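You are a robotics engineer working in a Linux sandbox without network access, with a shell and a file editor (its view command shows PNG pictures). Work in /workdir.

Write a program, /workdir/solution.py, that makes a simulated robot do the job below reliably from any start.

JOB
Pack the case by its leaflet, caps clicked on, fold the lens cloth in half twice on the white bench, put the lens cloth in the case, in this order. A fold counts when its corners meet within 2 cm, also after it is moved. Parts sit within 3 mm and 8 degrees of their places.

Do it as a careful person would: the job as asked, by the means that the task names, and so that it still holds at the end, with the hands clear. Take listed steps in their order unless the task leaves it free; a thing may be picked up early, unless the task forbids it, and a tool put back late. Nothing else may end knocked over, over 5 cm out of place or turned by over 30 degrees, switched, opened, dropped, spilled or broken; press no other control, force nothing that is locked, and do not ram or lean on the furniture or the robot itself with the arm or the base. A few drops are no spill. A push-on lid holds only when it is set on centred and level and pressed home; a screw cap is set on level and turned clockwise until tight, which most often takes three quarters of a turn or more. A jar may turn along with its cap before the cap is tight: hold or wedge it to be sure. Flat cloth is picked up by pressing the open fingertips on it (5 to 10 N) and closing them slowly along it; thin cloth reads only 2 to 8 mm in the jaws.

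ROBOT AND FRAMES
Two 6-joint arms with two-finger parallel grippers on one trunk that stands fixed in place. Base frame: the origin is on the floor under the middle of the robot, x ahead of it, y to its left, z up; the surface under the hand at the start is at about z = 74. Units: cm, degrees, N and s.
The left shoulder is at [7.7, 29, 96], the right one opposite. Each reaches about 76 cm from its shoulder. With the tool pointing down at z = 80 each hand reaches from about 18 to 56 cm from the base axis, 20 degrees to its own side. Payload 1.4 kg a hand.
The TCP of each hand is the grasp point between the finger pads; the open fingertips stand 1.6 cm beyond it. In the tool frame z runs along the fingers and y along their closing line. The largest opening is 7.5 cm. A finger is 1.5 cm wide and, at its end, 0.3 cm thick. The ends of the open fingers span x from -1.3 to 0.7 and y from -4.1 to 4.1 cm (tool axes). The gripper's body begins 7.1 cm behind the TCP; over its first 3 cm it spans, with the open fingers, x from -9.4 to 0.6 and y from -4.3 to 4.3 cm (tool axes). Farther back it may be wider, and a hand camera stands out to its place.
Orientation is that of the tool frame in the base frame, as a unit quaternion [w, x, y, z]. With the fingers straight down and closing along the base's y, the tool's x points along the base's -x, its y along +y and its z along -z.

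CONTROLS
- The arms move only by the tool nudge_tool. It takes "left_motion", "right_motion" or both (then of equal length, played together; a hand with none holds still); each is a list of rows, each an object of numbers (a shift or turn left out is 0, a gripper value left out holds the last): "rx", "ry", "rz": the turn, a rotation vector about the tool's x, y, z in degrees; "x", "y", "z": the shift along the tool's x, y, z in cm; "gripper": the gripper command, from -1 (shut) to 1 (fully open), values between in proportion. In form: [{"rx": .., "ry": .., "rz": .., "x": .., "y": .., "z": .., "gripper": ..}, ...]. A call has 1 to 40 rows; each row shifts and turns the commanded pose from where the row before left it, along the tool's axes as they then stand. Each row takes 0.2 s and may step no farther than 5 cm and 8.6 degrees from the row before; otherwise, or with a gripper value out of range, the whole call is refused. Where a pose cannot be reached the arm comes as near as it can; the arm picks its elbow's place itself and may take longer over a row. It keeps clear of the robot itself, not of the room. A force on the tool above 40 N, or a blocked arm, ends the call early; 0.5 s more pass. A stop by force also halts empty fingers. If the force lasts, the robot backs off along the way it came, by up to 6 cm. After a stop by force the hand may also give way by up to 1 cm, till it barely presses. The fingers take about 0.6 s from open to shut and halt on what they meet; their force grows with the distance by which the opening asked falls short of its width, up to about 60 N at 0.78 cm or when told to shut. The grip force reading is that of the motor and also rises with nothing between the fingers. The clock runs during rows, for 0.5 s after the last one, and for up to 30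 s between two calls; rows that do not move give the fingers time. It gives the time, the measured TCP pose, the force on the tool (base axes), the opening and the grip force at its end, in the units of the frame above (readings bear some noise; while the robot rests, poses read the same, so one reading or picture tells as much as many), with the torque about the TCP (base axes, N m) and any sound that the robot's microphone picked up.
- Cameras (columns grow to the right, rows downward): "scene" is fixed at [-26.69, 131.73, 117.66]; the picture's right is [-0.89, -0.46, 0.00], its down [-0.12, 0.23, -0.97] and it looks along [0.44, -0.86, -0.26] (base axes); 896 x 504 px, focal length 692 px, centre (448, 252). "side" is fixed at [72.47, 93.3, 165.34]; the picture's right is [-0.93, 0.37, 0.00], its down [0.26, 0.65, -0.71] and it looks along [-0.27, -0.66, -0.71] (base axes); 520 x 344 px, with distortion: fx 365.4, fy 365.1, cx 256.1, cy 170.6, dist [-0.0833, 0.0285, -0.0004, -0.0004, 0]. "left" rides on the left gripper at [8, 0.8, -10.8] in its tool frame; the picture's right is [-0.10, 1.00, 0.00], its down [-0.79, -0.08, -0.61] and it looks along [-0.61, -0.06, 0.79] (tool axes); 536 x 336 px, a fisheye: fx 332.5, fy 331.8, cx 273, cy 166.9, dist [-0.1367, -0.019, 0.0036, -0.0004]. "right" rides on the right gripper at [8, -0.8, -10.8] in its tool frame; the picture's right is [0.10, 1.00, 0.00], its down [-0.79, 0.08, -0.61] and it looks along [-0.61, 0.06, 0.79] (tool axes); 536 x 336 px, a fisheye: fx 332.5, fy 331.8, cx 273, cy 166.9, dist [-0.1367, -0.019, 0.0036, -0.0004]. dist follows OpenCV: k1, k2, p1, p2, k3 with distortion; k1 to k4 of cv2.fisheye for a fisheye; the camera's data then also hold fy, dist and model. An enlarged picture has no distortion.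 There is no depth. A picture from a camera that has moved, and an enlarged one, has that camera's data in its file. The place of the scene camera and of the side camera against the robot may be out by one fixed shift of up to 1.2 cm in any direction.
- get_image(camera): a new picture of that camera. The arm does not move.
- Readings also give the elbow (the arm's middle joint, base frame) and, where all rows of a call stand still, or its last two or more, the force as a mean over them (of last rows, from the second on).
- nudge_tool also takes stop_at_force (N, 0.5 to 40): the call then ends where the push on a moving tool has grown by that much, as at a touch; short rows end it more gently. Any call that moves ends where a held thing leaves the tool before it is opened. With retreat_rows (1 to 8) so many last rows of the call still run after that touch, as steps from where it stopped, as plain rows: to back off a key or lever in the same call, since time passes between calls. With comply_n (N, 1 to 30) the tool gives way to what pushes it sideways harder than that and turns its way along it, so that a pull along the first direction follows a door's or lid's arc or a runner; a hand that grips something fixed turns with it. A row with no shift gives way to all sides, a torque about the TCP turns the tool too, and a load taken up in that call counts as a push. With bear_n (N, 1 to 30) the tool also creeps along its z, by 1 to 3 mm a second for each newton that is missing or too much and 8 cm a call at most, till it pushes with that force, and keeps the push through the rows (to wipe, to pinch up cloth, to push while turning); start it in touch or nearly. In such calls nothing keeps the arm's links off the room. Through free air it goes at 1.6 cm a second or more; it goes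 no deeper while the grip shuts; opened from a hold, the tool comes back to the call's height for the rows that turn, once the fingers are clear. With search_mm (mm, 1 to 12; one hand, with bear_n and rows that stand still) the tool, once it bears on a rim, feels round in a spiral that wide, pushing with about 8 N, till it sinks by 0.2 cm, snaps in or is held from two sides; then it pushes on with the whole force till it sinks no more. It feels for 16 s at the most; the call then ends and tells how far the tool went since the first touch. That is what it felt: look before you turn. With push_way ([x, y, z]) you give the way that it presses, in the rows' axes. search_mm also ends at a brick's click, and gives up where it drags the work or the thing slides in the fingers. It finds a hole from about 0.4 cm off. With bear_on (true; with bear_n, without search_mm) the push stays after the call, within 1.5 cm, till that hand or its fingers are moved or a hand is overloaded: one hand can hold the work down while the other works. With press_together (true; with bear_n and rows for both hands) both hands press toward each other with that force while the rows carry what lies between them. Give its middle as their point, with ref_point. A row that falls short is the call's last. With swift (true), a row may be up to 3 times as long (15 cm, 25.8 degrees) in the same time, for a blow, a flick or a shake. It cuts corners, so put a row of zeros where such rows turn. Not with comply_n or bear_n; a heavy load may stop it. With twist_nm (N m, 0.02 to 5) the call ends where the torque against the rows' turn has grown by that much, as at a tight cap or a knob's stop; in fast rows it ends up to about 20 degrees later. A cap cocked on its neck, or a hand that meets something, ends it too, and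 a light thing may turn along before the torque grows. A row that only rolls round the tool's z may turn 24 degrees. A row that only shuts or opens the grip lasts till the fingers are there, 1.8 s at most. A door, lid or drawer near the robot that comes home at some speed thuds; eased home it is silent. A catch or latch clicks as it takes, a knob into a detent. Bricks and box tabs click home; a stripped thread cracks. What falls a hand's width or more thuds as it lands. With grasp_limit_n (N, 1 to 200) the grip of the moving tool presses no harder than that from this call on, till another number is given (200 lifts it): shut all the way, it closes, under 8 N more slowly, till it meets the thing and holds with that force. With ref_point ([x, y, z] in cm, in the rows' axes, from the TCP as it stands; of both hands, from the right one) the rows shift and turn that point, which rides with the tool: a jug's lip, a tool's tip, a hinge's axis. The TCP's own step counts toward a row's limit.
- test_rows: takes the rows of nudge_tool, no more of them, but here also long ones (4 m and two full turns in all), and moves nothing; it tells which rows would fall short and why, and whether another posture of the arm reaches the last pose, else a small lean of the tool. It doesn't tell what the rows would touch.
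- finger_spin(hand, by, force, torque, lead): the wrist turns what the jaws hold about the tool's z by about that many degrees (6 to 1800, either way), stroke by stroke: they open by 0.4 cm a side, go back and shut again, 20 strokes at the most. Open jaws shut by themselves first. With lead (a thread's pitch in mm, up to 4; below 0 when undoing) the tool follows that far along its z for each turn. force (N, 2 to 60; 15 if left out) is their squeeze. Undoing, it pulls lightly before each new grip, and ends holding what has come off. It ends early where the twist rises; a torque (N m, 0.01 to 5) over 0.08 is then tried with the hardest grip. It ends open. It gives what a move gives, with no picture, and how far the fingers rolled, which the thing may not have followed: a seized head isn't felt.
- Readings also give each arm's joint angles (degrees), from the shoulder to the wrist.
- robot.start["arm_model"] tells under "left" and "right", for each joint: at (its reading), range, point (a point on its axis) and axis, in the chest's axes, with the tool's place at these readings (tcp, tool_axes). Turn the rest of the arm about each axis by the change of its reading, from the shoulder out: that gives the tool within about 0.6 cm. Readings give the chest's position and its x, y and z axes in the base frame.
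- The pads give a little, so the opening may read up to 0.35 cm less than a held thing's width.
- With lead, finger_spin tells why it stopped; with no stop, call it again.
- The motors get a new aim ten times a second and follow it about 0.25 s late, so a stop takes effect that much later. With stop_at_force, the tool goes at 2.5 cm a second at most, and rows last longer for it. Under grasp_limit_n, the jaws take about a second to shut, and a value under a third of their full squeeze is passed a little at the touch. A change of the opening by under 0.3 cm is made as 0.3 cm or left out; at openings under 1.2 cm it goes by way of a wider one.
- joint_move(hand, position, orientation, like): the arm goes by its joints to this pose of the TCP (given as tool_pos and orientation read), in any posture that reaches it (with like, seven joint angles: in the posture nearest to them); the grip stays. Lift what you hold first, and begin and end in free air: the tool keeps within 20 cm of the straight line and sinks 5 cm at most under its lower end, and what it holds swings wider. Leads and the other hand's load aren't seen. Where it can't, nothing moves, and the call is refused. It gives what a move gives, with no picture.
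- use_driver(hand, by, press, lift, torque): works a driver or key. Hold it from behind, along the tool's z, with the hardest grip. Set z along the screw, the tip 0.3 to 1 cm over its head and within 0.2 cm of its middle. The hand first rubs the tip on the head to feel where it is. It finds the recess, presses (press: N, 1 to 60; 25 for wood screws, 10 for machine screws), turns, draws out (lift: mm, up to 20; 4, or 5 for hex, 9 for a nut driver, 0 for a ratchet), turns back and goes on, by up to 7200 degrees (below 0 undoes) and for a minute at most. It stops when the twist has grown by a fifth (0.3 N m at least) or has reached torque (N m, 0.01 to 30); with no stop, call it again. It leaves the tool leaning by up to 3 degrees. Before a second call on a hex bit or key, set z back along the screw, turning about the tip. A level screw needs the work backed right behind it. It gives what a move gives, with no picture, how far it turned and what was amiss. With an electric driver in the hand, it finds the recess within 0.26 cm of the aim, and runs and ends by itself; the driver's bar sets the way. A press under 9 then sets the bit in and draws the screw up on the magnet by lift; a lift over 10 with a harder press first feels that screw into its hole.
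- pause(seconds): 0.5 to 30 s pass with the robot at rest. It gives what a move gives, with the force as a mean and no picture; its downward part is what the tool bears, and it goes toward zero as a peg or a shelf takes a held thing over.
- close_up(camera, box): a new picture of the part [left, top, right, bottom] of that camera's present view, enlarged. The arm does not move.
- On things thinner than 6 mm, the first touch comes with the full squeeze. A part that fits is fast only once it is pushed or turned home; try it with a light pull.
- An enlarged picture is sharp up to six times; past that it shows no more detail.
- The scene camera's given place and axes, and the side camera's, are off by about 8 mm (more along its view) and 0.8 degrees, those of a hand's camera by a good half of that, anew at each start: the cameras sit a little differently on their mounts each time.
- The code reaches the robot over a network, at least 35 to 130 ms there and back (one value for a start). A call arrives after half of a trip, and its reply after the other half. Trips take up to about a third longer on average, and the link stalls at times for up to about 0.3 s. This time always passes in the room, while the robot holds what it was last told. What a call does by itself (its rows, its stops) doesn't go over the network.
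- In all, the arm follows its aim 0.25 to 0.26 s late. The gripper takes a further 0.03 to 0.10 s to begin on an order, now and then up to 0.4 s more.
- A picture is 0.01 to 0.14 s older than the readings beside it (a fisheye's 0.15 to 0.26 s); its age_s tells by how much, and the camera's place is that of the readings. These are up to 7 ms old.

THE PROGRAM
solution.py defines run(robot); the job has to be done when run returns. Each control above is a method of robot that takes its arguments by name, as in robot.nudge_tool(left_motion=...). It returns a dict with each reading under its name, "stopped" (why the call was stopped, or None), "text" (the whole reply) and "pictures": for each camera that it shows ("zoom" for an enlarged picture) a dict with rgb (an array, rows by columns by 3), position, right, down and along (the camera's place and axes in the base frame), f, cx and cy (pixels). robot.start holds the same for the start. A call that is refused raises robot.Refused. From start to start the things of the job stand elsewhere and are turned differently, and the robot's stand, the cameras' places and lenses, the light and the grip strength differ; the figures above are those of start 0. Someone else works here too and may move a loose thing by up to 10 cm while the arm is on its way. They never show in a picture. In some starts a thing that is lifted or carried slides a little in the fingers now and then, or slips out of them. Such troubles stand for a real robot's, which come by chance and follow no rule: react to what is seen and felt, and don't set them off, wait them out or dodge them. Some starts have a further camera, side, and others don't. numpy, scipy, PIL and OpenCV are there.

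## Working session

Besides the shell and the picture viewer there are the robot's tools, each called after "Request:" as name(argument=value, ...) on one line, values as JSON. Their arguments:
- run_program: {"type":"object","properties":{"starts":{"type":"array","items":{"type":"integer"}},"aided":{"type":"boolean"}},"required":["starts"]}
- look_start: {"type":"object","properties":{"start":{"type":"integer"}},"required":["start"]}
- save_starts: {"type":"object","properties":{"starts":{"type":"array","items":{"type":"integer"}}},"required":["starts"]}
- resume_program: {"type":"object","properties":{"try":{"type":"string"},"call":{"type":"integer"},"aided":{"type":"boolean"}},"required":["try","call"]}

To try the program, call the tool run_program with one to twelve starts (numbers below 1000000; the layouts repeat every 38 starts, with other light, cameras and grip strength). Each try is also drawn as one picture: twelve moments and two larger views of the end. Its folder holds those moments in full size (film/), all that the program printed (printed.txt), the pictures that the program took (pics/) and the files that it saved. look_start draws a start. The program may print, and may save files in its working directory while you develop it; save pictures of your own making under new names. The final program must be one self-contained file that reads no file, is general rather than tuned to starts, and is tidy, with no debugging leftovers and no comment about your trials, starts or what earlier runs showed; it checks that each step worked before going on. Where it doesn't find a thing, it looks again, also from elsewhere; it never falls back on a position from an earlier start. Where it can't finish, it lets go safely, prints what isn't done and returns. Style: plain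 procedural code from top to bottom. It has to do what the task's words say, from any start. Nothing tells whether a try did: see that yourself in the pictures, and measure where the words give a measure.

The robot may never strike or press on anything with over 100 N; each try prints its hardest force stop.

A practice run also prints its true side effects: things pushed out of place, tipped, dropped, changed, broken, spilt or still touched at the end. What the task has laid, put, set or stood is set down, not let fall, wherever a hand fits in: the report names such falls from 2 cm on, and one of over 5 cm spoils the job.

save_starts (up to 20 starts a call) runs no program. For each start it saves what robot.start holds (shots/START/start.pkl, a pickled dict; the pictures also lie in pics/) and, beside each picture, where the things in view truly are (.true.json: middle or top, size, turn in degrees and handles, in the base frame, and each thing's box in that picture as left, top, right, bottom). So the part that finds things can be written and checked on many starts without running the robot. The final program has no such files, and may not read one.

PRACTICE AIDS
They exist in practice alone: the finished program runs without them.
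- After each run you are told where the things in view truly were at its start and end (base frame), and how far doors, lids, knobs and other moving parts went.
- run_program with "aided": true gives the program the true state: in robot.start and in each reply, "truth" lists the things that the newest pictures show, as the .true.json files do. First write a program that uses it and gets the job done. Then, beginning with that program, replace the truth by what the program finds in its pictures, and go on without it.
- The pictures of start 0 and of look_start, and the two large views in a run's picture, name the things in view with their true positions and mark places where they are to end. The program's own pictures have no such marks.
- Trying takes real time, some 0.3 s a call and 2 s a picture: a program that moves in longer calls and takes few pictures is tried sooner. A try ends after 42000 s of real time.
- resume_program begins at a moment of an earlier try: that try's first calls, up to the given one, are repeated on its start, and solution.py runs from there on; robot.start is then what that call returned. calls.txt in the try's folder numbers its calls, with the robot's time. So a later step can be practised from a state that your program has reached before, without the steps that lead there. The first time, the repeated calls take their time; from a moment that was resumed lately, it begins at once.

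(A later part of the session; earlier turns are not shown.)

```bash
cd /workdir; cat dev/p1.py dev/p3.py dev/dbg.py
```

```text
"""Packs the lens care kit by its leaflet, folds the lens cloth twice and lays it in the case.

Lengths are in cm and angles in degrees. Poses are 4 x 4 matrices in the base frame.
"""
import cv2
import numpy as np
from scipy.spatial import ConvexHull
from scipy.spatial.transform import Rotation

BENCH = 74.0
SIDE = {'left': 1.0, 'right': -1.0}
LIMITS = np.array([[-148, 173], [-88, 118], [2, 175], [-88, 88], [2, 178], [-118, 118]], float)
UPPER_ARM, FOREARM, ELBOW_BEND = 26.4, np.hypot(24.5, 6.0), np.arctan2(24.5, 6.0)
FULL_OPEN = 7.5

# Colours are relative to the white of the bench.
COLOUR = {
    'blue': (.23, .39, .63), 'foam': (.3, .3, .33), 'black': (.27, .27, .28), 'glass': (.53, .53, .56),
    'silver': (1.08, 1.08, 1.09), 'pink': (1.11, .96, .95), 'tan': (.7, .53, .36), 'bristle': (.33, .3, .28),
    'red': (.8, .25, .23), 'mint': (.7, .88, .75), 'white': (1.15, 1.15, 1.14), 'teal': (.34, .72, .82),
    'green': (.32, .66, .41), 'yellow': (1.02, .84, .2), 'cloth': (1.05, .92, .48)}

# Outline of each round part from its foot up: (height, radius, colour of the band that ends here).
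PROFILE = {
    'loupe': [(0, 2.1, ''), (1.42, 2.1, 'black'), (1.42, 1.78, 'black'), (3.59, 1.78, 'black'), (3.59, 1.28, 'black'),
              (3.2, 1.28, 'black'), (3.2, 0, 'glass')],
    'tin': [(0, 2.21, ''), (.09, 2.3, 'silver'), (2.37, 2.3, 'silver'), (2.37, 2.04, 'silver'), (3.03, 2.04, 'silver'),
            (3.2, 1.81, 'silver'), (3.2, 0, 'pink')],
    'blower': [(0, 1.8, ''), (.1, 1.89, 'red'), (1.6, 1.89, 'red'), (2.6, 2.24, 'red'), (4.3, 2.24, 'red'),
               (6.2, .8, 'red'), (6.2, .57, 'red'), (9.2, .24, 'black'), (9.2, 0, 'black')],
    'brush': [(0, 1, ''), (.08, 1.07, 'tan'), (4.22, 1.07, 'tan'), (4.22, .94, 'tan'), (5.26, .94, 'silver'),
              (6.88, 1.16, 'bristle'), (7.58, .63, 'bristle'), (7.58, 0, 'bristle')],
    'cleaner': [(0, 1.64, ''), (.06, 1.7, 'teal'), (1.82, 1.7, 'teal'), (4.82, 1.7, 'white'), (5.84, 1.7, 'teal'),
                (6.04, 1.49, 'teal'), (6.04, 1.09, 'teal'), (7.04, 1.09, 'white'), (7.04, .6, 'white'),
                (8.15, .6, 'white'), (8.15, 0, 'white')],
    'swab tube': [(0, 1.28, ''), (5.92, 1.28, 'mint'), (5.92, 1.05, 'mint'), (6.67, 1.05, 'mint'), (6.86, .78, 'mint'),
                  (6.86, 0, 'white')],
    'tin cap': [(0, 2.31, ''), (.09, 2.4, 'yellow'), (1.05, 2.4, 'yellow'), (1.14, 2.31, 'yellow'), (1.14, 0, 'yellow')],
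    'swab cap': [(0, 1.33, ''), (.06, 1.39, 'green'), (1.24, 1.39, 'green'), (1.34, 1.29, 'green'), (1.34, 0, 'green')],
    'cleaner cap': [(0, 1.35, ''), (.1, 1.45, 'white'), (2.46, 1.45, 'white'), (2.54, 1.37, 'white'), (2.54, 0, 'white')]}
SHAPE = {name: np.array([p[:2] for p in outline], float) for name, outline in PROFILE.items()}

# The case, in its own frame: the origin is under its middle and the pockets lie toward +y.
CASE_HALF, CASE_RIM, DIVIDER, FOAM_TOP, CASE_FLOOR = np.array([9.7, 16.1]), 2.22, 2.42, 1.76, .42
FOAM_MIDDLE, FOAM_HALF = np.array([0, 9.49]), np.array([9.34, 6.24])
BAY_MIDDLE, BAY_HALF = np.array([0, -6.4]), np.array([9.3, 9.3])
POCKET = {'loupe': (-6.2, 6.4, 2.15), 'tin': (-6.2, 12.6, 2.35), 'blower': (0, 6.4, 1.95),
          'brush': (0, 12.6, 1.15), 'cleaner': (6.2, 6.4, 1.76), 'swab tube': (6.2, 12.6, 1.35)}

W = {}      # the robot, its latest readings and all that is known about the scene


class Trouble(Exception):
    """A step could not be done."""


# ---------------------------------------------------------------- geometry and arm model

def rot(v):
    return cv2.Rodrigues(np.radians(np.asarray(v, float)))[0]


def pose(R, p):
    T = np.eye(4)
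    T[:3, :3], T[:3, 3] = R, p
    return T


def shift(x=0.0, y=0.0, z=0.0):
    return pose(np.eye(3), [x, y, z])


def twist(v):
    """The pose of a six-vector: shift, then rotation vector."""
    return pose(rot(v[3:]), v[:3])


def inv(T):
    return pose(T[:3, :3].T, -T[:3, :3].T @ T[:3, 3])


def between(A, B):
    """The six-vector that leads from pose A to pose B, in A's axes."""
    D = inv(A) @ B
    return np.r_[D[:3, 3], Rotation.from_matrix(D[:3, :3]).as_rotvec(degrees=True)]


def apply(T, points):
    return np.asarray(points, float) @ T[:3, :3].T + T[:3, 3]


def norm(v):
    return np.linalg.norm(v, axis=-1)


def unit(v):
    return v / (norm(v)[..., None] + 1e-12)


def tool(p, yaw=0.0, pitch=0.0):
    """Fingers down at p, leaning forward by pitch and turned about the vertical by yaw."""
    return pose(rot([0, 0, yaw]) @ rot([0, 180 - pitch, 0]), p)


def chain(hand, q):
    """The tool's pose, and a point and the direction of each joint axis, at joint angles q."""
    s = SIDE[hand]
    points = np.array([[6, 30 * s, 92], [8, 30 * s, 96], [8, 30 * s, 122.4], [32.5, 30 * s, 128.4],
                       [39.9, 30 * s, 128.4], [43.4, 30 * s, 128.4]])
    axes = np.array([[0, 0, -s], [0, 1, 0], [0, 1, 0], [0, 1, 0], [0, 0, s], [-s, 0, 0]])
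    T, moved_points, moved_axes = np.eye(4), [], []
    for p, a, angle in zip(points, axes, q - np.array([0, 0, 90, 0, 90, 0])):
        moved_points.append(apply(T, p))
        moved_axes.append(T[:3, :3] @ a)
        R = rot(a * angle)
        T = T @ pose(R, p - R @ p)
    return T @ tool([56.53, 30 * s, 124.0], 0, 90), np.array(moved_points), np.array(moved_axes)


def forward(hand, q):
    return chain(hand, q)[0]


def joints_for(hand, T):
    """Joint angles for one pose or an array of poses; the elbow is past straight where the arm is too short."""
    s = SIDE[hand]
    x, z, p = T[..., :3, 0], T[..., :3, 2], T[..., :3, 3]
    wrist = p - 16.63 * z - 4.4 * x - [6, 30 * s, 96]
    azimuth = np.arctan2(wrist[..., 1], wrist[..., 0])
    c, n = np.cos(azimuth), np.sin(azimuth)
    z_out, z_side = z[..., 0] * c + z[..., 1] * n, z[..., 1] * c - z[..., 0] * n
    x_out, x_side = x[..., 0] * c + x[..., 1] * n, x[..., 1] * c - x[..., 0] * n
    dip = np.arctan2(-z[..., 2], z_out)
    dip = np.where(dip < -np.pi / 2, dip + 2 * np.pi, dip)
    swing = np.arcsin(np.clip(z_side, -1, 1))
    r = np.hypot(wrist[..., 0], wrist[..., 1]) - 2 - 7.4 * np.cos(dip)
    h = wrist[..., 2] + 7.4 * np.sin(dip)
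    k = (r * r + h * h - UPPER_ARM ** 2 - FOREARM ** 2) / (2 * UPPER_ARM * FOREARM)
    bend = np.arccos(np.clip(k, -1, 1))
    shoulder = np.arctan2(r, h) - np.arctan2(FOREARM * np.sin(bend), UPPER_ARM + FOREARM * np.cos(bend))
    elbow = bend - ELBOW_BEND
    roll = np.arctan2(np.cos(swing) * x_side - np.sin(swing) * (x_out * np.cos(dip) - x[..., 2] * np.sin(dip)),
                      -x_out * np.sin(dip) - x[..., 2] * np.cos(dip))
    return np.degrees(np.stack([-s * azimuth, shoulder, elbow + np.pi / 2 - 3 * np.maximum(k - 1, 0),
                                dip - shoulder - elbow, np.pi / 2 + s * swing, -s * roll], -1))


def joint_room(hand, T):
    """How many degrees the nearest joint stays from its limit or the elbow from straight."""
    q = np.array([joints_for(hand, T), joints_for(hand, shift(*-W['drift'][hand]) @ T) - W['offset'][hand]])
    return np.minimum(np.minimum(q - LIMITS[:, 0], LIMITS[:, 1] - q).min(-1), (q[..., 2] - 17) / 2).min(0)


def jacobian(hand, q, T):
    """Shift and turn of the frame T, in its own axes, for one degree of each joint."""
    _, points, axes = chain(hand, q)
    return np.vstack([(np.radians(np.cross(axes, T[:3, 3] - points)) @ T[:3, :3]).T, (axes @ T[:3, :3]).T])


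def read_pose(hand):
    w, x, y, z = W['reply'][hand + '_orientation']
    return pose(Rotation.from_quat([x, y, z, w]).as_matrix(), W['reply'][hand + '_tool_pos'])


def read_joints(hand):
    return joints_for(hand, read_pose(hand))


def steering(hand, q):
    """Degrees of each joint for one cm of the tool along each base axis."""
    return np.linalg.inv(jacobian(hand, q, shift(*forward(hand, q)[:3, 3])))[:, :3]


def joint_error(hand, steer):
    """By how much the joints differ from their readings: fixed offsets, and a bounded drift of the tool."""
    drift = steer @ W['drift'][hand]
    return W['offset'][hand] + drift / max(1, abs(drift).max() / 10)


def tool_now(hand):
    """Where the tool really is, by the calibration."""
    q = read_joints(hand)
    return forward(hand, q + joint_error(hand, steering(hand, q)))


def opening(hand):
    return W['reply'][hand + '_width']


# ---------------------------------------------------------------- moving the arms

SLACK = np.array([.15, .9, .3, .45, .45, .4])       # degrees by which each joint trails its command
STIFFNESS = np.array([1.4, 1.4, 1.4, .175, .175, .175])     # N m per degree


def call(tool_name, **arguments):
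    W['reply'] = getattr(W['robot'], tool_name)(**arguments)
    W['heard'] += ' '.join(line for line in W['reply']['text'].split('\n') if line.startswith('heard'))
    return W['reply']


def path_to(A, B, step=3.0, turn=6.0):
    """Poses along the straight way from A to B, without A."""
    v = between(A, B)
    n = max(1, int(np.ceil(max(norm(v[:3]) / step, norm(v[3:]) / turn))))
    return [A @ twist(v * k / n) for k in range(1, n + 1)]


def send(hand, angles, widths=None):
    """Commands one row for each set of joint angles; tells whether they all ran."""
    rows, last = [], W['command'][hand]
    for i, q in enumerate(angles):
        for T in path_to(last, forward(hand, q), 4.9, 8.4):
            row = dict(zip(('x', 'y', 'z', 'rx', 'ry', 'rz'), map(float, between(last, T))))
            if widths is not None:
                row['gripper'] = float(np.clip(2 * widths[i] / FULL_OPEN - 1, -1, 1))
            rows.append((row, T))
            last = T
    for i in range(0, len(rows), 40):
        reply = call('nudge_tool', **{hand + '_motion': [row for row, _ in rows[i:i + 40]]},
                     grasp_limit_n=W['squeeze'][hand])
        W['command'][hand] = rows[i:i + 40][-1][1]
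        if reply['stopped']:
            anchor(hand, read_pose(hand))
            return False
    return True


def learn_sag(hand, before):
    """Updates the middle of each joint's dead band from a move in free air that began at these angles."""
    q, sag = read_joints(hand), W['sag'][hand]
    lag = joints_for(hand, W['command'][hand]) - q
    found = np.where(abs(q - before) > .12, lag - SLACK * np.sign(q - before), np.clip(sag, lag - SLACK, lag + SLACK))
    W['sag'][hand] = np.clip(sag + .3 * (found - sag), -1.5, 1.5)


def motor_angles(hand, T):
    """What the joints read when the tool really is at the pose, or as near to it as they go."""
    low, high = LIMITS[:, 0] + [1, 1, 16, 1, 1, 1], LIMITS[:, 1] - 1
    q = real = np.clip(joints_for(hand, T), low, high)
    for _ in range(4):
        q = np.clip(real - joint_error(hand, steering(hand, q)), low, high)
    return q


def anchor(hand, command):
    """Commands a pose by the joints, after which the commanded pose is known exactly."""
    call('joint_move', hand=hand, position=command[:3, 3].tolist(),
         orientation=np.roll(Rotation.from_matrix(command[:3, :3]).as_quat(), 1).tolist())
    W['command'][hand] = command


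def follow(hand, poses, width=None):
    """Runs along the poses, each joint's command leading by its dead band."""
    q = np.array([read_joints(hand)] + [motor_angles(hand, T) for T in poses])
    lead = W['sag'][hand] + SLACK * np.tanh(np.diff(q, axis=0) / .05)
    return send(hand, q[1:] + lead, None if width is None else [width] * len(poses))


def glide(hand, T, step=3.0, width=None):
    return follow(hand, path_to(tool_now(hand), T, step, 2.5 * step), width)


def set_fingers(hand, widths):
    """Runs the fingers through the widths while the arm's command stays."""
    return send(hand, [joints_for(hand, W['command'][hand])] * len(widths), widths)


def miss_of(hand, goal, grip):
    """Shift and turn (base axes) still needed to bring the frame grip, which rides on the tool, to the goal."""
    now = tool_now(hand) @ grip
    v = between(now, goal)
    return np.r_[now[:3, :3] @ v[:3], now[:3, :3] @ v[3:]]


def settle(hand, goal, grip=np.eye(4), within=(.1, .1, .2, 1.5, 1.5, 3), tries=8):
    """Brings the frame grip to the goal although the joints stick and slip, by moving few of them at a time."""
    extra = np.zeros(6)
    for _ in range(tries):
        miss = miss_of(hand, goal, grip) / within
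        if max(norm(miss[:2]), *abs(miss[2:])) < 1:
            return True
        q = read_joints(hand)
        now = tool_now(hand)
        J = jacobian(hand, joints_for(hand, now), shift(*(now @ grip)[:3, 3])) / np.array(within)[:, None]
        options = []
        for subset in range(1, 64):
            moving = np.array([subset >> i & 1 for i in range(6)], bool)
            K = J * moving
            step = np.linalg.solve(K.T @ K + .05 * np.eye(6), K.T @ miss)
            step = np.sign(step) * np.maximum(abs(step), np.minimum(SLACK, .3))
            options.append((((miss - K @ step) ** 2).sum() + ((K * np.minimum(SLACK, .3) / 2) ** 2).sum(), step))
        step = min(options, key=lambda option: option[0])[1]
        if not send(hand, [q + step + W['sag'][hand] + np.sign(step) * (SLACK + extra)]):
            return False
        learn_sag(hand, q)
        stuck = (step != 0) & ((read_joints(hand) - q) * np.sign(step) < .12)
        extra = np.where(stuck, np.minimum(extra + .1, .6), 0)
    return False


# ---------------------------------------------------------------- keeping clear

def hand_points(width):
    """Points on the outside of the fingers, the palm, the wrist and the camera, in the tool frame."""
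    points = []
    for z in (1.6, 1, .3, -.5, -1.5, -2.8, -4.2, -5.6, -7.1):
        front, thick = -.9 + .98 * (z - 1.6), .35 + .22 * (1.6 - z)
        points += [(x, s * (width / 2 + y), z) for x in np.linspace(front, .7, 2 + int((.7 - front) / 1.3))
                   for y in (0, thick) for s in (1, -1)]
    points += [(x, y, z) for x in np.linspace(-9.4, .7, 6) for y in np.linspace(-4.5, 4.5, 7) for z in (-7.1, -10.1)]
    points += [(-4.4 + r * np.cos(t), r * np.sin(t), z) for r, z in ((3.2, -13), (4.5, -16), (4.5, -20), (4.5, -24))
               for t in np.arange(12) * np.pi / 6]
    points += [(x, y, z) for x in (2.5, 4.5, 6.5, 8.3, 10.2) for y in (-2.3, -.8, .8, 2.3) for z in (-10.2, -13)]
    return np.array(points)


def part_points(name):
    return np.vstack([ring_points(0, 0, z, r, 1)[:, :3] for z, r in SHAPE[name] if r > 0])


def obstacles(points, skip=()):
    """For each of the blocks and discs that the scene is made of: how far beside it the points lie, and its top."""
    def beside(xy, middle, half):
        return np.maximum(abs(xy[..., 0] - middle[0]) - half[0], abs(xy[..., 1] - middle[1]) - half[1])

    yield beside(points, (0, 0), (17, 45)), 85.5                        # the robot's own beam and shoulders
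    yield np.hypot(points[..., 0] - 6.5, abs(points[..., 1]) - 30) - 5.5, 140.0
    for name, T in W['scene'].items():
        if name == 'case':
            local = apply(inv(T), points)
            edge = beside(local, (0, 0), CASE_HALF)
            yield edge, BENCH + FOAM_TOP
            yield abs(edge + .18) - .18, BENCH + CASE_RIM
            yield beside(local, (0, 3.08), (CASE_HALF[0], .18)), BENCH + DIVIDER
            for front, top in ((13, 4), (14.5, 8), (16, 13), (18, 28)):     # the leaflet leans back behind the case
                yield beside(local, (front + 20, 3), (20, 28)), BENCH + top
        elif name not in skip:
            outline = np.vstack([SHAPE[name], (SHAPE[name][1:] + SHAPE[name][:-1]) / 2])
            if T[2, 2] > .95:
                distance = norm(points[..., :2] - T[:2, 3])
                for z, r in outline:
                    if ((outline >= (z, r)).all(1)).sum() == 1:
                        yield distance - r, T[2, 3] + z
            else:
                for z, r in outline:
                    middle = apply(T, [0, 0, z])
                    yield norm(points[..., :2] - middle[:2]) - r, middle[2] + r * norm(T[:2, 2])


def floor_under(points, margin, skip=()):
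    """The height of the highest thing within the margin of each point, seen from above."""
    height = np.full(points.shape[:-1], BENCH)
    for distance, top in obstacles(points, skip):
        height[(distance < margin) & (height < top)] = top
    return height


def crowding(clouds, skip=()):
    """For each cloud of points a cost that grows as it nears things; about 1 where it all but touches one."""
    cost = np.exp((BENCH - clouds[..., 2].min(-1)) / .3)
    for distance, top in obstacles(clouds, skip):
        cost += np.exp(np.minimum(-np.maximum(distance, clouds[..., 2] - top).min(-1) / .3, 9))
    return cost


def placed_points(poses, points):
    return np.einsum('nij,kj->nki', poses[:, :3, :3], points) + poses[:, None, :3, 3]


def heading(T):
    """Yaw and pitch of a tool pose."""
    yaw = np.degrees(np.arctan2(-T[0, 1], T[1, 1]))
    along = rot([0, 0, -yaw]) @ T[:3, 2]
    return np.array([yaw, np.degrees(np.arctan2(along[0], -along[2]))])


def route(hand, A, B, width, load=None):
    """Poses from A to B along the lowest and shortest curve that clears everything, or None.

    load is a held part's name and grip.
    """
    points = np.vstack([hand_points(width)] + ([apply(load[1], part_points(load[0]))] if load else []))
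    qa, qb = joints_for(hand, A), joints_for(hand, B)
    t = np.linspace(0, 1, 20 + int(max(norm(B[:2, 3] - A[:2, 3]), norm(qb - qa) / 4)))[:, None]
    poses = np.array([forward(hand, q) for q in qa + t * (qb - qa)])
    cloud = placed_points(poses, points) - poses[:, None, :3, 3]
    pulls = np.array([(0, 0)] + [(r * np.cos(a), r * np.sin(a)) for r in (10, 24) for a in np.arange(8) * np.pi / 4])
    ways = (A[:2, 3] + t * t * (3 - 2 * t) * (B[:2, 3] - A[:2, 3]) + 3 * t * (1 - t) ** 2 * pulls[:, None, None]
            + 3 * t * t * (1 - t) * pulls[:, None]).reshape(-1, len(t), 2)
    run = np.cumsum(norm(np.diff(ways, axis=1, prepend=ways[:, :1])), 1)
    cells = tuple(np.clip((ways[:, :, None, i] + cloud[..., i]) * 2.5 + 250.5, 0, 499).astype(int) for i in (0, 1))
    poses, options = np.tile(poses, (len(ways), 1, 1, 1)), []
    for margin, penalty in ((1.5, 0), (.9, 4), (.4, 10)):
        floor = floor_under(grid_points(*[np.arange(-100, 100, .4)] * 2), margin, load[:1] if load else ())
        need = (floor.reshape(500, 500)[cells] + margin - cloud[..., 2]).max(-1)
        need = np.maximum(need, min(A[2, 3], B[2, 3]))
        need[:, [0, -1]] = np.maximum(need[:, [0, -1]], [A[2, 3], B[2, 3]])
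        heights = (need[:, None] - np.maximum(abs(run[..., None] - run[:, None]) - 1.2, 0)).max(-1)
        poses[..., :3, 3] = np.dstack([ways, heights])
        room = joint_room(hand, poses).min(1)
        cost = (penalty + .12 * run[:, -1] + heights.max(1) / 2 + heights.mean(1) / 2 + np.maximum(4 - room, 0) / 2
                + np.where(room > -2, 0, np.inf))
        options.append((cost.min(), poses[cost.argmin()].copy()))
        if cost.min() < heights.min() + 12:
            break
    cost, poses = min(options, key=lambda option: option[0])
    if np.isinf(cost):
        return None
    poses = np.array([A] + path_to(A, poses[0], .5) + list(poses) + path_to(poses[-1], B, .5))
    rows = np.cumsum(np.maximum(norm(np.diff(poses[:, :3, 3], axis=0)) / (2 if load else 3),
                                abs(np.diff(joints_for(hand, poses), axis=0)).max(1) / 7))
    return list(poses[1:][np.diff(np.floor(rows), prepend=0) > 0]) + [B]


def travel(hand, T, width=None, load=None):
    poses = route(hand, tool_now(hand), T, max(opening(hand), width or 0), load)
    if poses is None:
        raise Trouble('there is no free way for the %s hand' % hand)
    if not follow(hand, poses, width):
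        raise Trouble('the %s hand met something on its way' % hand)


def park(hand):
    travel(hand, tool([24, 46 * SIDE[hand], 100], 35 * SIDE[hand], 0))




import pickle,os,time,traceback,inspect,sys
np.set_printoptions(precision=2,suppress=True,linewidth=180)
LOG=open('log.txt','w');VIEWS=[];CALLS=[]
def log(*a): print(*a,file=LOG,flush=True)
def begin(robot):
    W.update({'robot':robot,'reply':robot.start,'scene':{},'offset':{h:np.zeros(6) for h in SIDE},'drift':{h:np.zeros(3) for h in SIDE},'mount':{h:np.eye(4) for h in SIDE},'command':{},'sag':{h:np.zeros(6) for h in SIDE},'squeeze':{h:200 for h in SIDE},'heard':'','last view':{},'open view':{},'active':None})
def pack_view(v):
    v={k:a for k,a in v.items() if k not in('free','hulls')};v['image']=cv2.imencode('.png',(v['image']*v['white']).round().astype(np.uint8))[1];return v
def who(k=2): return sys._getframe(k).f_code.co_name
_make_view=make_view
def make_view(*a):
    v=_make_view(*a);v['id']=len(VIEWS);v['scene']=dict(W['scene']);v['n']=len(CALLS);VIEWS.append(pack_view(v));CALLS.append(None);return v
_call=call
def call(tool_name,**a):
    r=_call(tool_name,**a);CALLS.append({k:v for k,v in r.items() if k not in('pictures','truth')})
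    extra=[l for l in r['text'].split('\n') if l.strip() and not l.startswith(('left_','right_','chest','time_s','left joints allow','right joints allow','stops so far'))]
    if r['stopped'] or extra: log('   !',len(CALLS),r['stopped'],' '.join(extra)[:200])
    return r
_send=send
def send(hand,*a,**k):
    ok=_send(hand,*a,**k);next(c for c in CALLS[::-1] if c)['cmd']=(hand,joints_for(hand,W['command'][hand]),who());return ok
_fit=fit
def fit(views,name,guess,spread,reaches):
    r=_fit(views,name,guess,spread,reaches)
    if who() not in('see_case','align','find_parts'): log(f'   fit v{views[0].get("id")} {name} {r[1]:.2f} {r[2]}',between(guess,r[0]),who(3 if who()=='see_part' else 2))
    return r
_settle=settle
def settle(hand,goal,grip=np.eye(4),*a,**k):
    n=len(CALLS);ok=_settle(hand,goal,grip,*a,**k);log('   settle',ok,len(CALLS)-n,miss_of(hand,goal,grip));return ok
_plan_move=plan_move
def plan_move(name,goal):
    r=_plan_move(name,goal);log(len(CALLS),W['reply']['time_s'],'PLAN',name,r[0],'pitch',heading(r[1])[1].round(),'z',r[1][2,3].round(1),r[2],r[3],'' if r[4] is goal else r[4][:3,3]);return r
_see_held=see_held
def see_held(hand,name,grip,goal_from):
    g,goal=_see_held(hand,name,grip,goal_from);P=tool_now(hand)@g;log('   held-goal',P[:3,3]-goal[:3,3],'tilt',np.degrees(P[:2,2]),np.degrees(goal[:2,2]),who());return g,goal
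_rise_over=rise_over
def rise_over(hand,*a):
    r=_rise_over(hand,*a);log('   rise',round(r,2),'w',opening(hand),W['reply'][hand+'_gripper_force']);return r
def dump():
    pickle.dump((VIEWS,{k:W[k] for k in W if k in('scene','offset','mount','drift','cloth','edge')},CALLS),open('d.pkl','wb'))
```

Request:
run_program(starts=[4,42,80,118], aided=true)

```text
start 4: the program ran to its end; ended at 77 s after 39 calls; force stops 0; side effects: none; picture: runs/022_start4/film.png
truly, at the start (base frame, cm): polish tin middle [31.2, -34.3, 75.6], turned -82.0 degrees; eye loupe middle [37.9, -22.4, 75.8], turned -93.0 degrees; lens brush middle [37.7, -28.2, 77.8], turned 51.0 degrees; dust blower middle [34.0, -43.2, 78.6], turned 106.0 degrees; swab tube middle [38.0, -8.8, 77.5], turned -84.0 degrees; lens cleaner middle [29.7, -26.4, 78.1], turned -116.0 degrees; cleaner cap middle [36.3, -3.0, 75.3], turned 171.0 degrees; swab cap middle [28.4, -4.0, 74.7], turned -64.0 degrees; polish cap middle [29.4, -19.3, 74.6], turned -78.0 degrees; lens cloth middle [47.6, 25.7, 74.0], its own corners [[33.2, 40.5, 74.1], [32.8, 12.4, 74.1], [61.1, 11.4, 74.1], [61.6, 39.5, 74.1]], 100% lying open; white bench top [59.0, -1.5, 74.0], turned -90.0 degrees; case top [53.0, -25.9, 74.5], turned -90.0 degrees; blue case middle [53.0, -19.5, 75.2], turned -90.0 degrees
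truly, at the end (base frame, cm): polish tin middle [31.2, -34.3, 75.6], turned -82.0 degrees; eye loupe middle [37.9, -22.4, 75.8], turned -93.0 degrees; lens brush middle [37.7, -28.2, 77.8], turned 51.0 degrees; dust blower middle [34.0, -43.2, 78.6], turned 106.0 degrees; swab tube middle [38.0, -8.8, 77.5], turned -84.0 degrees; lens cleaner middle [29.7, -26.4, 78.1], turned -116.0 degrees; cleaner cap middle [36.3, -3.0, 75.3], turned 171.0 degrees; swab cap middle [28.4, -4.0, 74.7], turned -64.0 degrees; polish cap middle [29.4, -19.3, 74.6], turned -78.0 degrees; lens cloth middle [47.6, 25.7, 74.0], its own corners [[33.2, 40.5, 74.1], [32.8, 12.4, 74.1], [61.1, 11.4, 74.1], [61.6, 39.5, 74.1]], 100% lying open; white bench top [59.0, -1.5, 74.0], turned -90.0 degrees; case top [53.0, -25.9, 74.5], turned -90.0 degrees; leaflet middle [78.7, -11.6, 87.3], turned -82.0 degrees; blue case middle [53.0, -19.5, 75.2], turned -90.0 degrees
FAILED , in snap
    b=t[0]['box'];u,v=(b[0]+b[2])//2,(b[1]+b[3])//2-15;u=int(np.clip(u,130,766));v=int(np.clip(v,80,424))
      ~~~~^^^^^^^
KeyError: 'box'

start 42: the program ran to its end; ended at 84 s after 43 calls; force stops 0; side effects: none; picture: runs/022_start42/film.png
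truly, at the start (base frame, cm): polish tin middle [31.2, -34.3, 75.6], turned -82.0 degrees; eye loupe middle [37.9, -22.4, 75.8], turned -93.0 degrees; lens brush middle [37.7, -28.2, 77.8], turned 51.0 degrees; dust blower middle [34.0, -43.2, 78.6], turned 106.0 degrees; swab tube middle [38.0, -8.8, 77.5], turned -84.0 degrees; lens cleaner middle [29.7, -26.4, 78.1], turned -116.0 degrees; cleaner cap middle [36.3, -3.0, 75.3], turned 171.0 degrees; swab cap middle [28.4, -4.0, 74.7], turned -64.0 degrees; polish cap middle [29.4, -19.3, 74.6], turned -78.0 degrees; lens cloth middle [47.6, 25.7, 74.0], its own corners [[33.2, 40.5, 74.1], [32.8, 12.4, 74.1], [61.1, 11.4, 74.1], [61.6, 39.5, 74.1]], 100% lying open; white bench top [59.0, -1.5, 74.0], turned -90.0 degrees; case top [53.0, -25.9, 74.5], turned -90.0 degrees; blue case middle [53.0, -19.5, 75.2], turned -90.0 degrees
truly, at the end (base frame, cm): polish tin middle [31.2, -34.3, 75.6], turned -82.0 degrees; eye loupe middle [37.9, -22.4, 75.8], turned -93.0 degrees; lens brush middle [37.7, -28.2, 77.8], turned 51.0 degrees; dust blower middle [34.0, -43.2, 78.6], turned 106.0 degrees; swab tube middle [38.0, -8.8, 77.5], turned -84.0 degrees; lens cleaner middle [29.7, -26.4, 78.1], turned -116.0 degrees; cleaner cap middle [36.3, -3.0, 75.3], turned 171.0 degrees; swab cap middle [28.4, -4.0, 74.7], turned -64.0 degrees; polish cap middle [29.4, -19.3, 74.6], turned -78.0 degrees; lens cloth middle [47.6, 25.7, 74.0], its own corners [[33.2, 40.5, 74.1], [32.8, 12.4, 74.1], [61.1, 11.4, 74.1], [61.6, 39.5, 74.1]], 100% lying open; white bench top [59.0, -1.5, 74.0], turned -90.0 degrees; case top [53.0, -25.9, 74.5], turned -90.0 degrees; blue case middle [53.0, -19.5, 75.2], turned -90.0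 degrees
FAILED , in snap
    b=t[0]['box'];u,v=(b[0]+b[2])//2,(b[1]+b[3])//2-15;u=int(np.clip(u,130,766));v=int(np.clip(v,80,424))
      ~~~~^^^^^^^
KeyError: 'box'

start 80: the program ran to its end; ended at 74 s after 39 calls; force stops 0; side effects: none; picture: runs/022_start80/film.png
truly, at the start (base frame, cm): polish tin middle [31.2, -34.3, 75.6], turned -82.0 degrees; eye loupe middle [37.9, -22.4, 75.8], turned -93.0 degrees; lens brush middle [37.7, -28.2, 77.8], turned 51.0 degrees; dust blower middle [34.0, -43.2, 78.6], turned 106.0 degrees; swab tube middle [38.0, -8.8, 77.5], turned -84.0 degrees; lens cleaner middle [29.7, -26.4, 78.1], turned -116.0 degrees; cleaner cap middle [36.3, -3.0, 75.3], turned 171.0 degrees; swab cap middle [28.4, -4.0, 74.7], turned -64.0 degrees; polish cap middle [29.4, -19.3, 74.6], turned -78.0 degrees; lens cloth middle [47.6, 25.7, 74.0], its own corners [[33.2, 40.5, 74.1], [32.8, 12.4, 74.1], [61.1, 11.4, 74.1], [61.6, 39.5, 74.1]], 100% lying open; white bench top [59.0, -1.5, 74.0], turned -90.0 degrees; case top [53.0, -25.9, 74.5], turned -90.0 degrees; blue case middle [53.0, -19.5, 75.2], turned -90.0 degrees; leaflet middle [78.7, -11.6, 87.3], turned -82.0 degrees
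truly, at the end (base frame, cm): polish tin middle [31.2, -34.3, 75.6], turned -82.0 degrees; eye loupe middle [37.9, -22.4, 75.8], turned -93.0 degrees; lens brush middle [37.7, -28.2, 77.8], turned 51.0 degrees; dust blower middle [34.0, -43.2, 78.6], turned 106.0 degrees; swab tube middle [38.0, -8.8, 77.5], turned -84.0 degrees; lens cleaner middle [29.7, -26.4, 78.1], turned -116.0 degrees; cleaner cap middle [36.3, -3.0, 75.3], turned 171.0 degrees; swab cap middle [28.4, -4.0, 74.7], turned -64.0 degrees; polish cap middle [29.4, -19.3, 74.6], turned -78.0 degrees; lens cloth middle [47.6, 25.7, 74.0], its own corners [[33.2, 40.5, 74.1], [32.8, 12.4, 74.1], [61.1, 11.4, 74.1], [61.6, 39.5, 74.1]], 100% lying open; white bench top [59.0, -1.5, 74.0], turned -90.0 degrees; case top [53.0, -25.9, 74.5], turned -90.0 degrees; leaflet middle [78.7, -11.6, 87.3], turned -82.0 degrees; blue case middle [53.0, -19.5, 75.2], turned -90.0 degrees
FAILED , in snap
    b=t[0]['box'];u,v=(b[0]+b[2])//2,(b[1]+b[3])//2-15;u=int(np.clip(u,130,766));v=int(np.clip(v,80,424))
      ~~~~^^^^^^^
KeyError: 'box'

start 118: the program ran to its end; ended at 79 s after 39 calls; force stops 0; side effects: none; picture: runs/022_start118/film.png
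truly, at the start (base frame, cm): polish tin middle [31.2, -34.3, 75.6], turned -82.0 degrees; eye loupe middle [37.9, -22.4, 75.8], turned -93.0 degrees; lens brush middle [37.7, -28.2, 77.8], turned 51.0 degrees; dust blower middle [34.0, -43.2, 78.6], turned 106.0 degrees; swab tube middle [38.0, -8.8, 77.5], turned -84.0 degrees; lens cleaner middle [29.7, -26.4, 78.1], turned -116.0 degrees; cleaner cap middle [36.3, -3.0, 75.3], turned 171.0 degrees; swab cap middle [28.4, -4.0, 74.7], turned -64.0 degrees; polish cap middle [29.4, -19.3, 74.6], turned -78.0 degrees; lens cloth middle [47.6, 25.7, 74.0], its own corners [[33.2, 40.5, 74.1], [32.8, 12.4, 74.1], [61.1, 11.4, 74.1], [61.6, 39.5, 74.1]], 100% lying open; white bench top [59.0, -1.5, 74.0], turned -90.0 degrees; case top [53.0, -25.9, 74.5], turned -90.0 degrees; blue case middle [53.0, -19.5, 75.2], turned -90.0 degrees
truly, at the end (base frame, cm): polish tin middle [31.2, -34.3, 75.6], turned -82.0 degrees; eye loupe middle [37.9, -22.4, 75.8], turned -93.0 degrees; lens brush middle [37.7, -28.2, 77.8], turned 51.0 degrees; dust blower middle [34.0, -43.2, 78.6], turned 106.0 degrees; swab tube middle [38.0, -8.8, 77.5], turned -84.0 degrees; lens cleaner middle [29.7, -26.4, 78.1], turned -116.0 degrees; cleaner cap middle [36.3, -3.0, 75.3], turned 171.0 degrees; swab cap middle [28.4, -4.0, 74.7], turned -64.0 degrees; polish cap middle [29.4, -19.3, 74.6], turned -78.0 degrees; lens cloth middle [47.6, 25.7, 74.0], its own corners [[33.2, 40.5, 74.1], [32.8, 12.4, 74.1], [61.1, 11.4, 74.1], [61.6, 39.5, 74.1]], 100% lying open; white bench top [59.0, -1.5, 74.0], turned -90.0 degrees; case top [53.0, -25.9, 74.5], turned -90.0 degrees; leaflet middle [78.7, -11.6, 87.3], turned -82.0 degrees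; blue case middle [53.0, -19.5, 75.2], turned -90.0 degrees
FAILED , in snap
    b=t[0]['box'];u,v=(b[0]+b[2])//2,(b[1]+b[3])//2-15;u=int(np.clip(u,130,766));v=int(np.clip(v,80,424))
      ~~~~^^^^^^^
KeyError: 'box'
```

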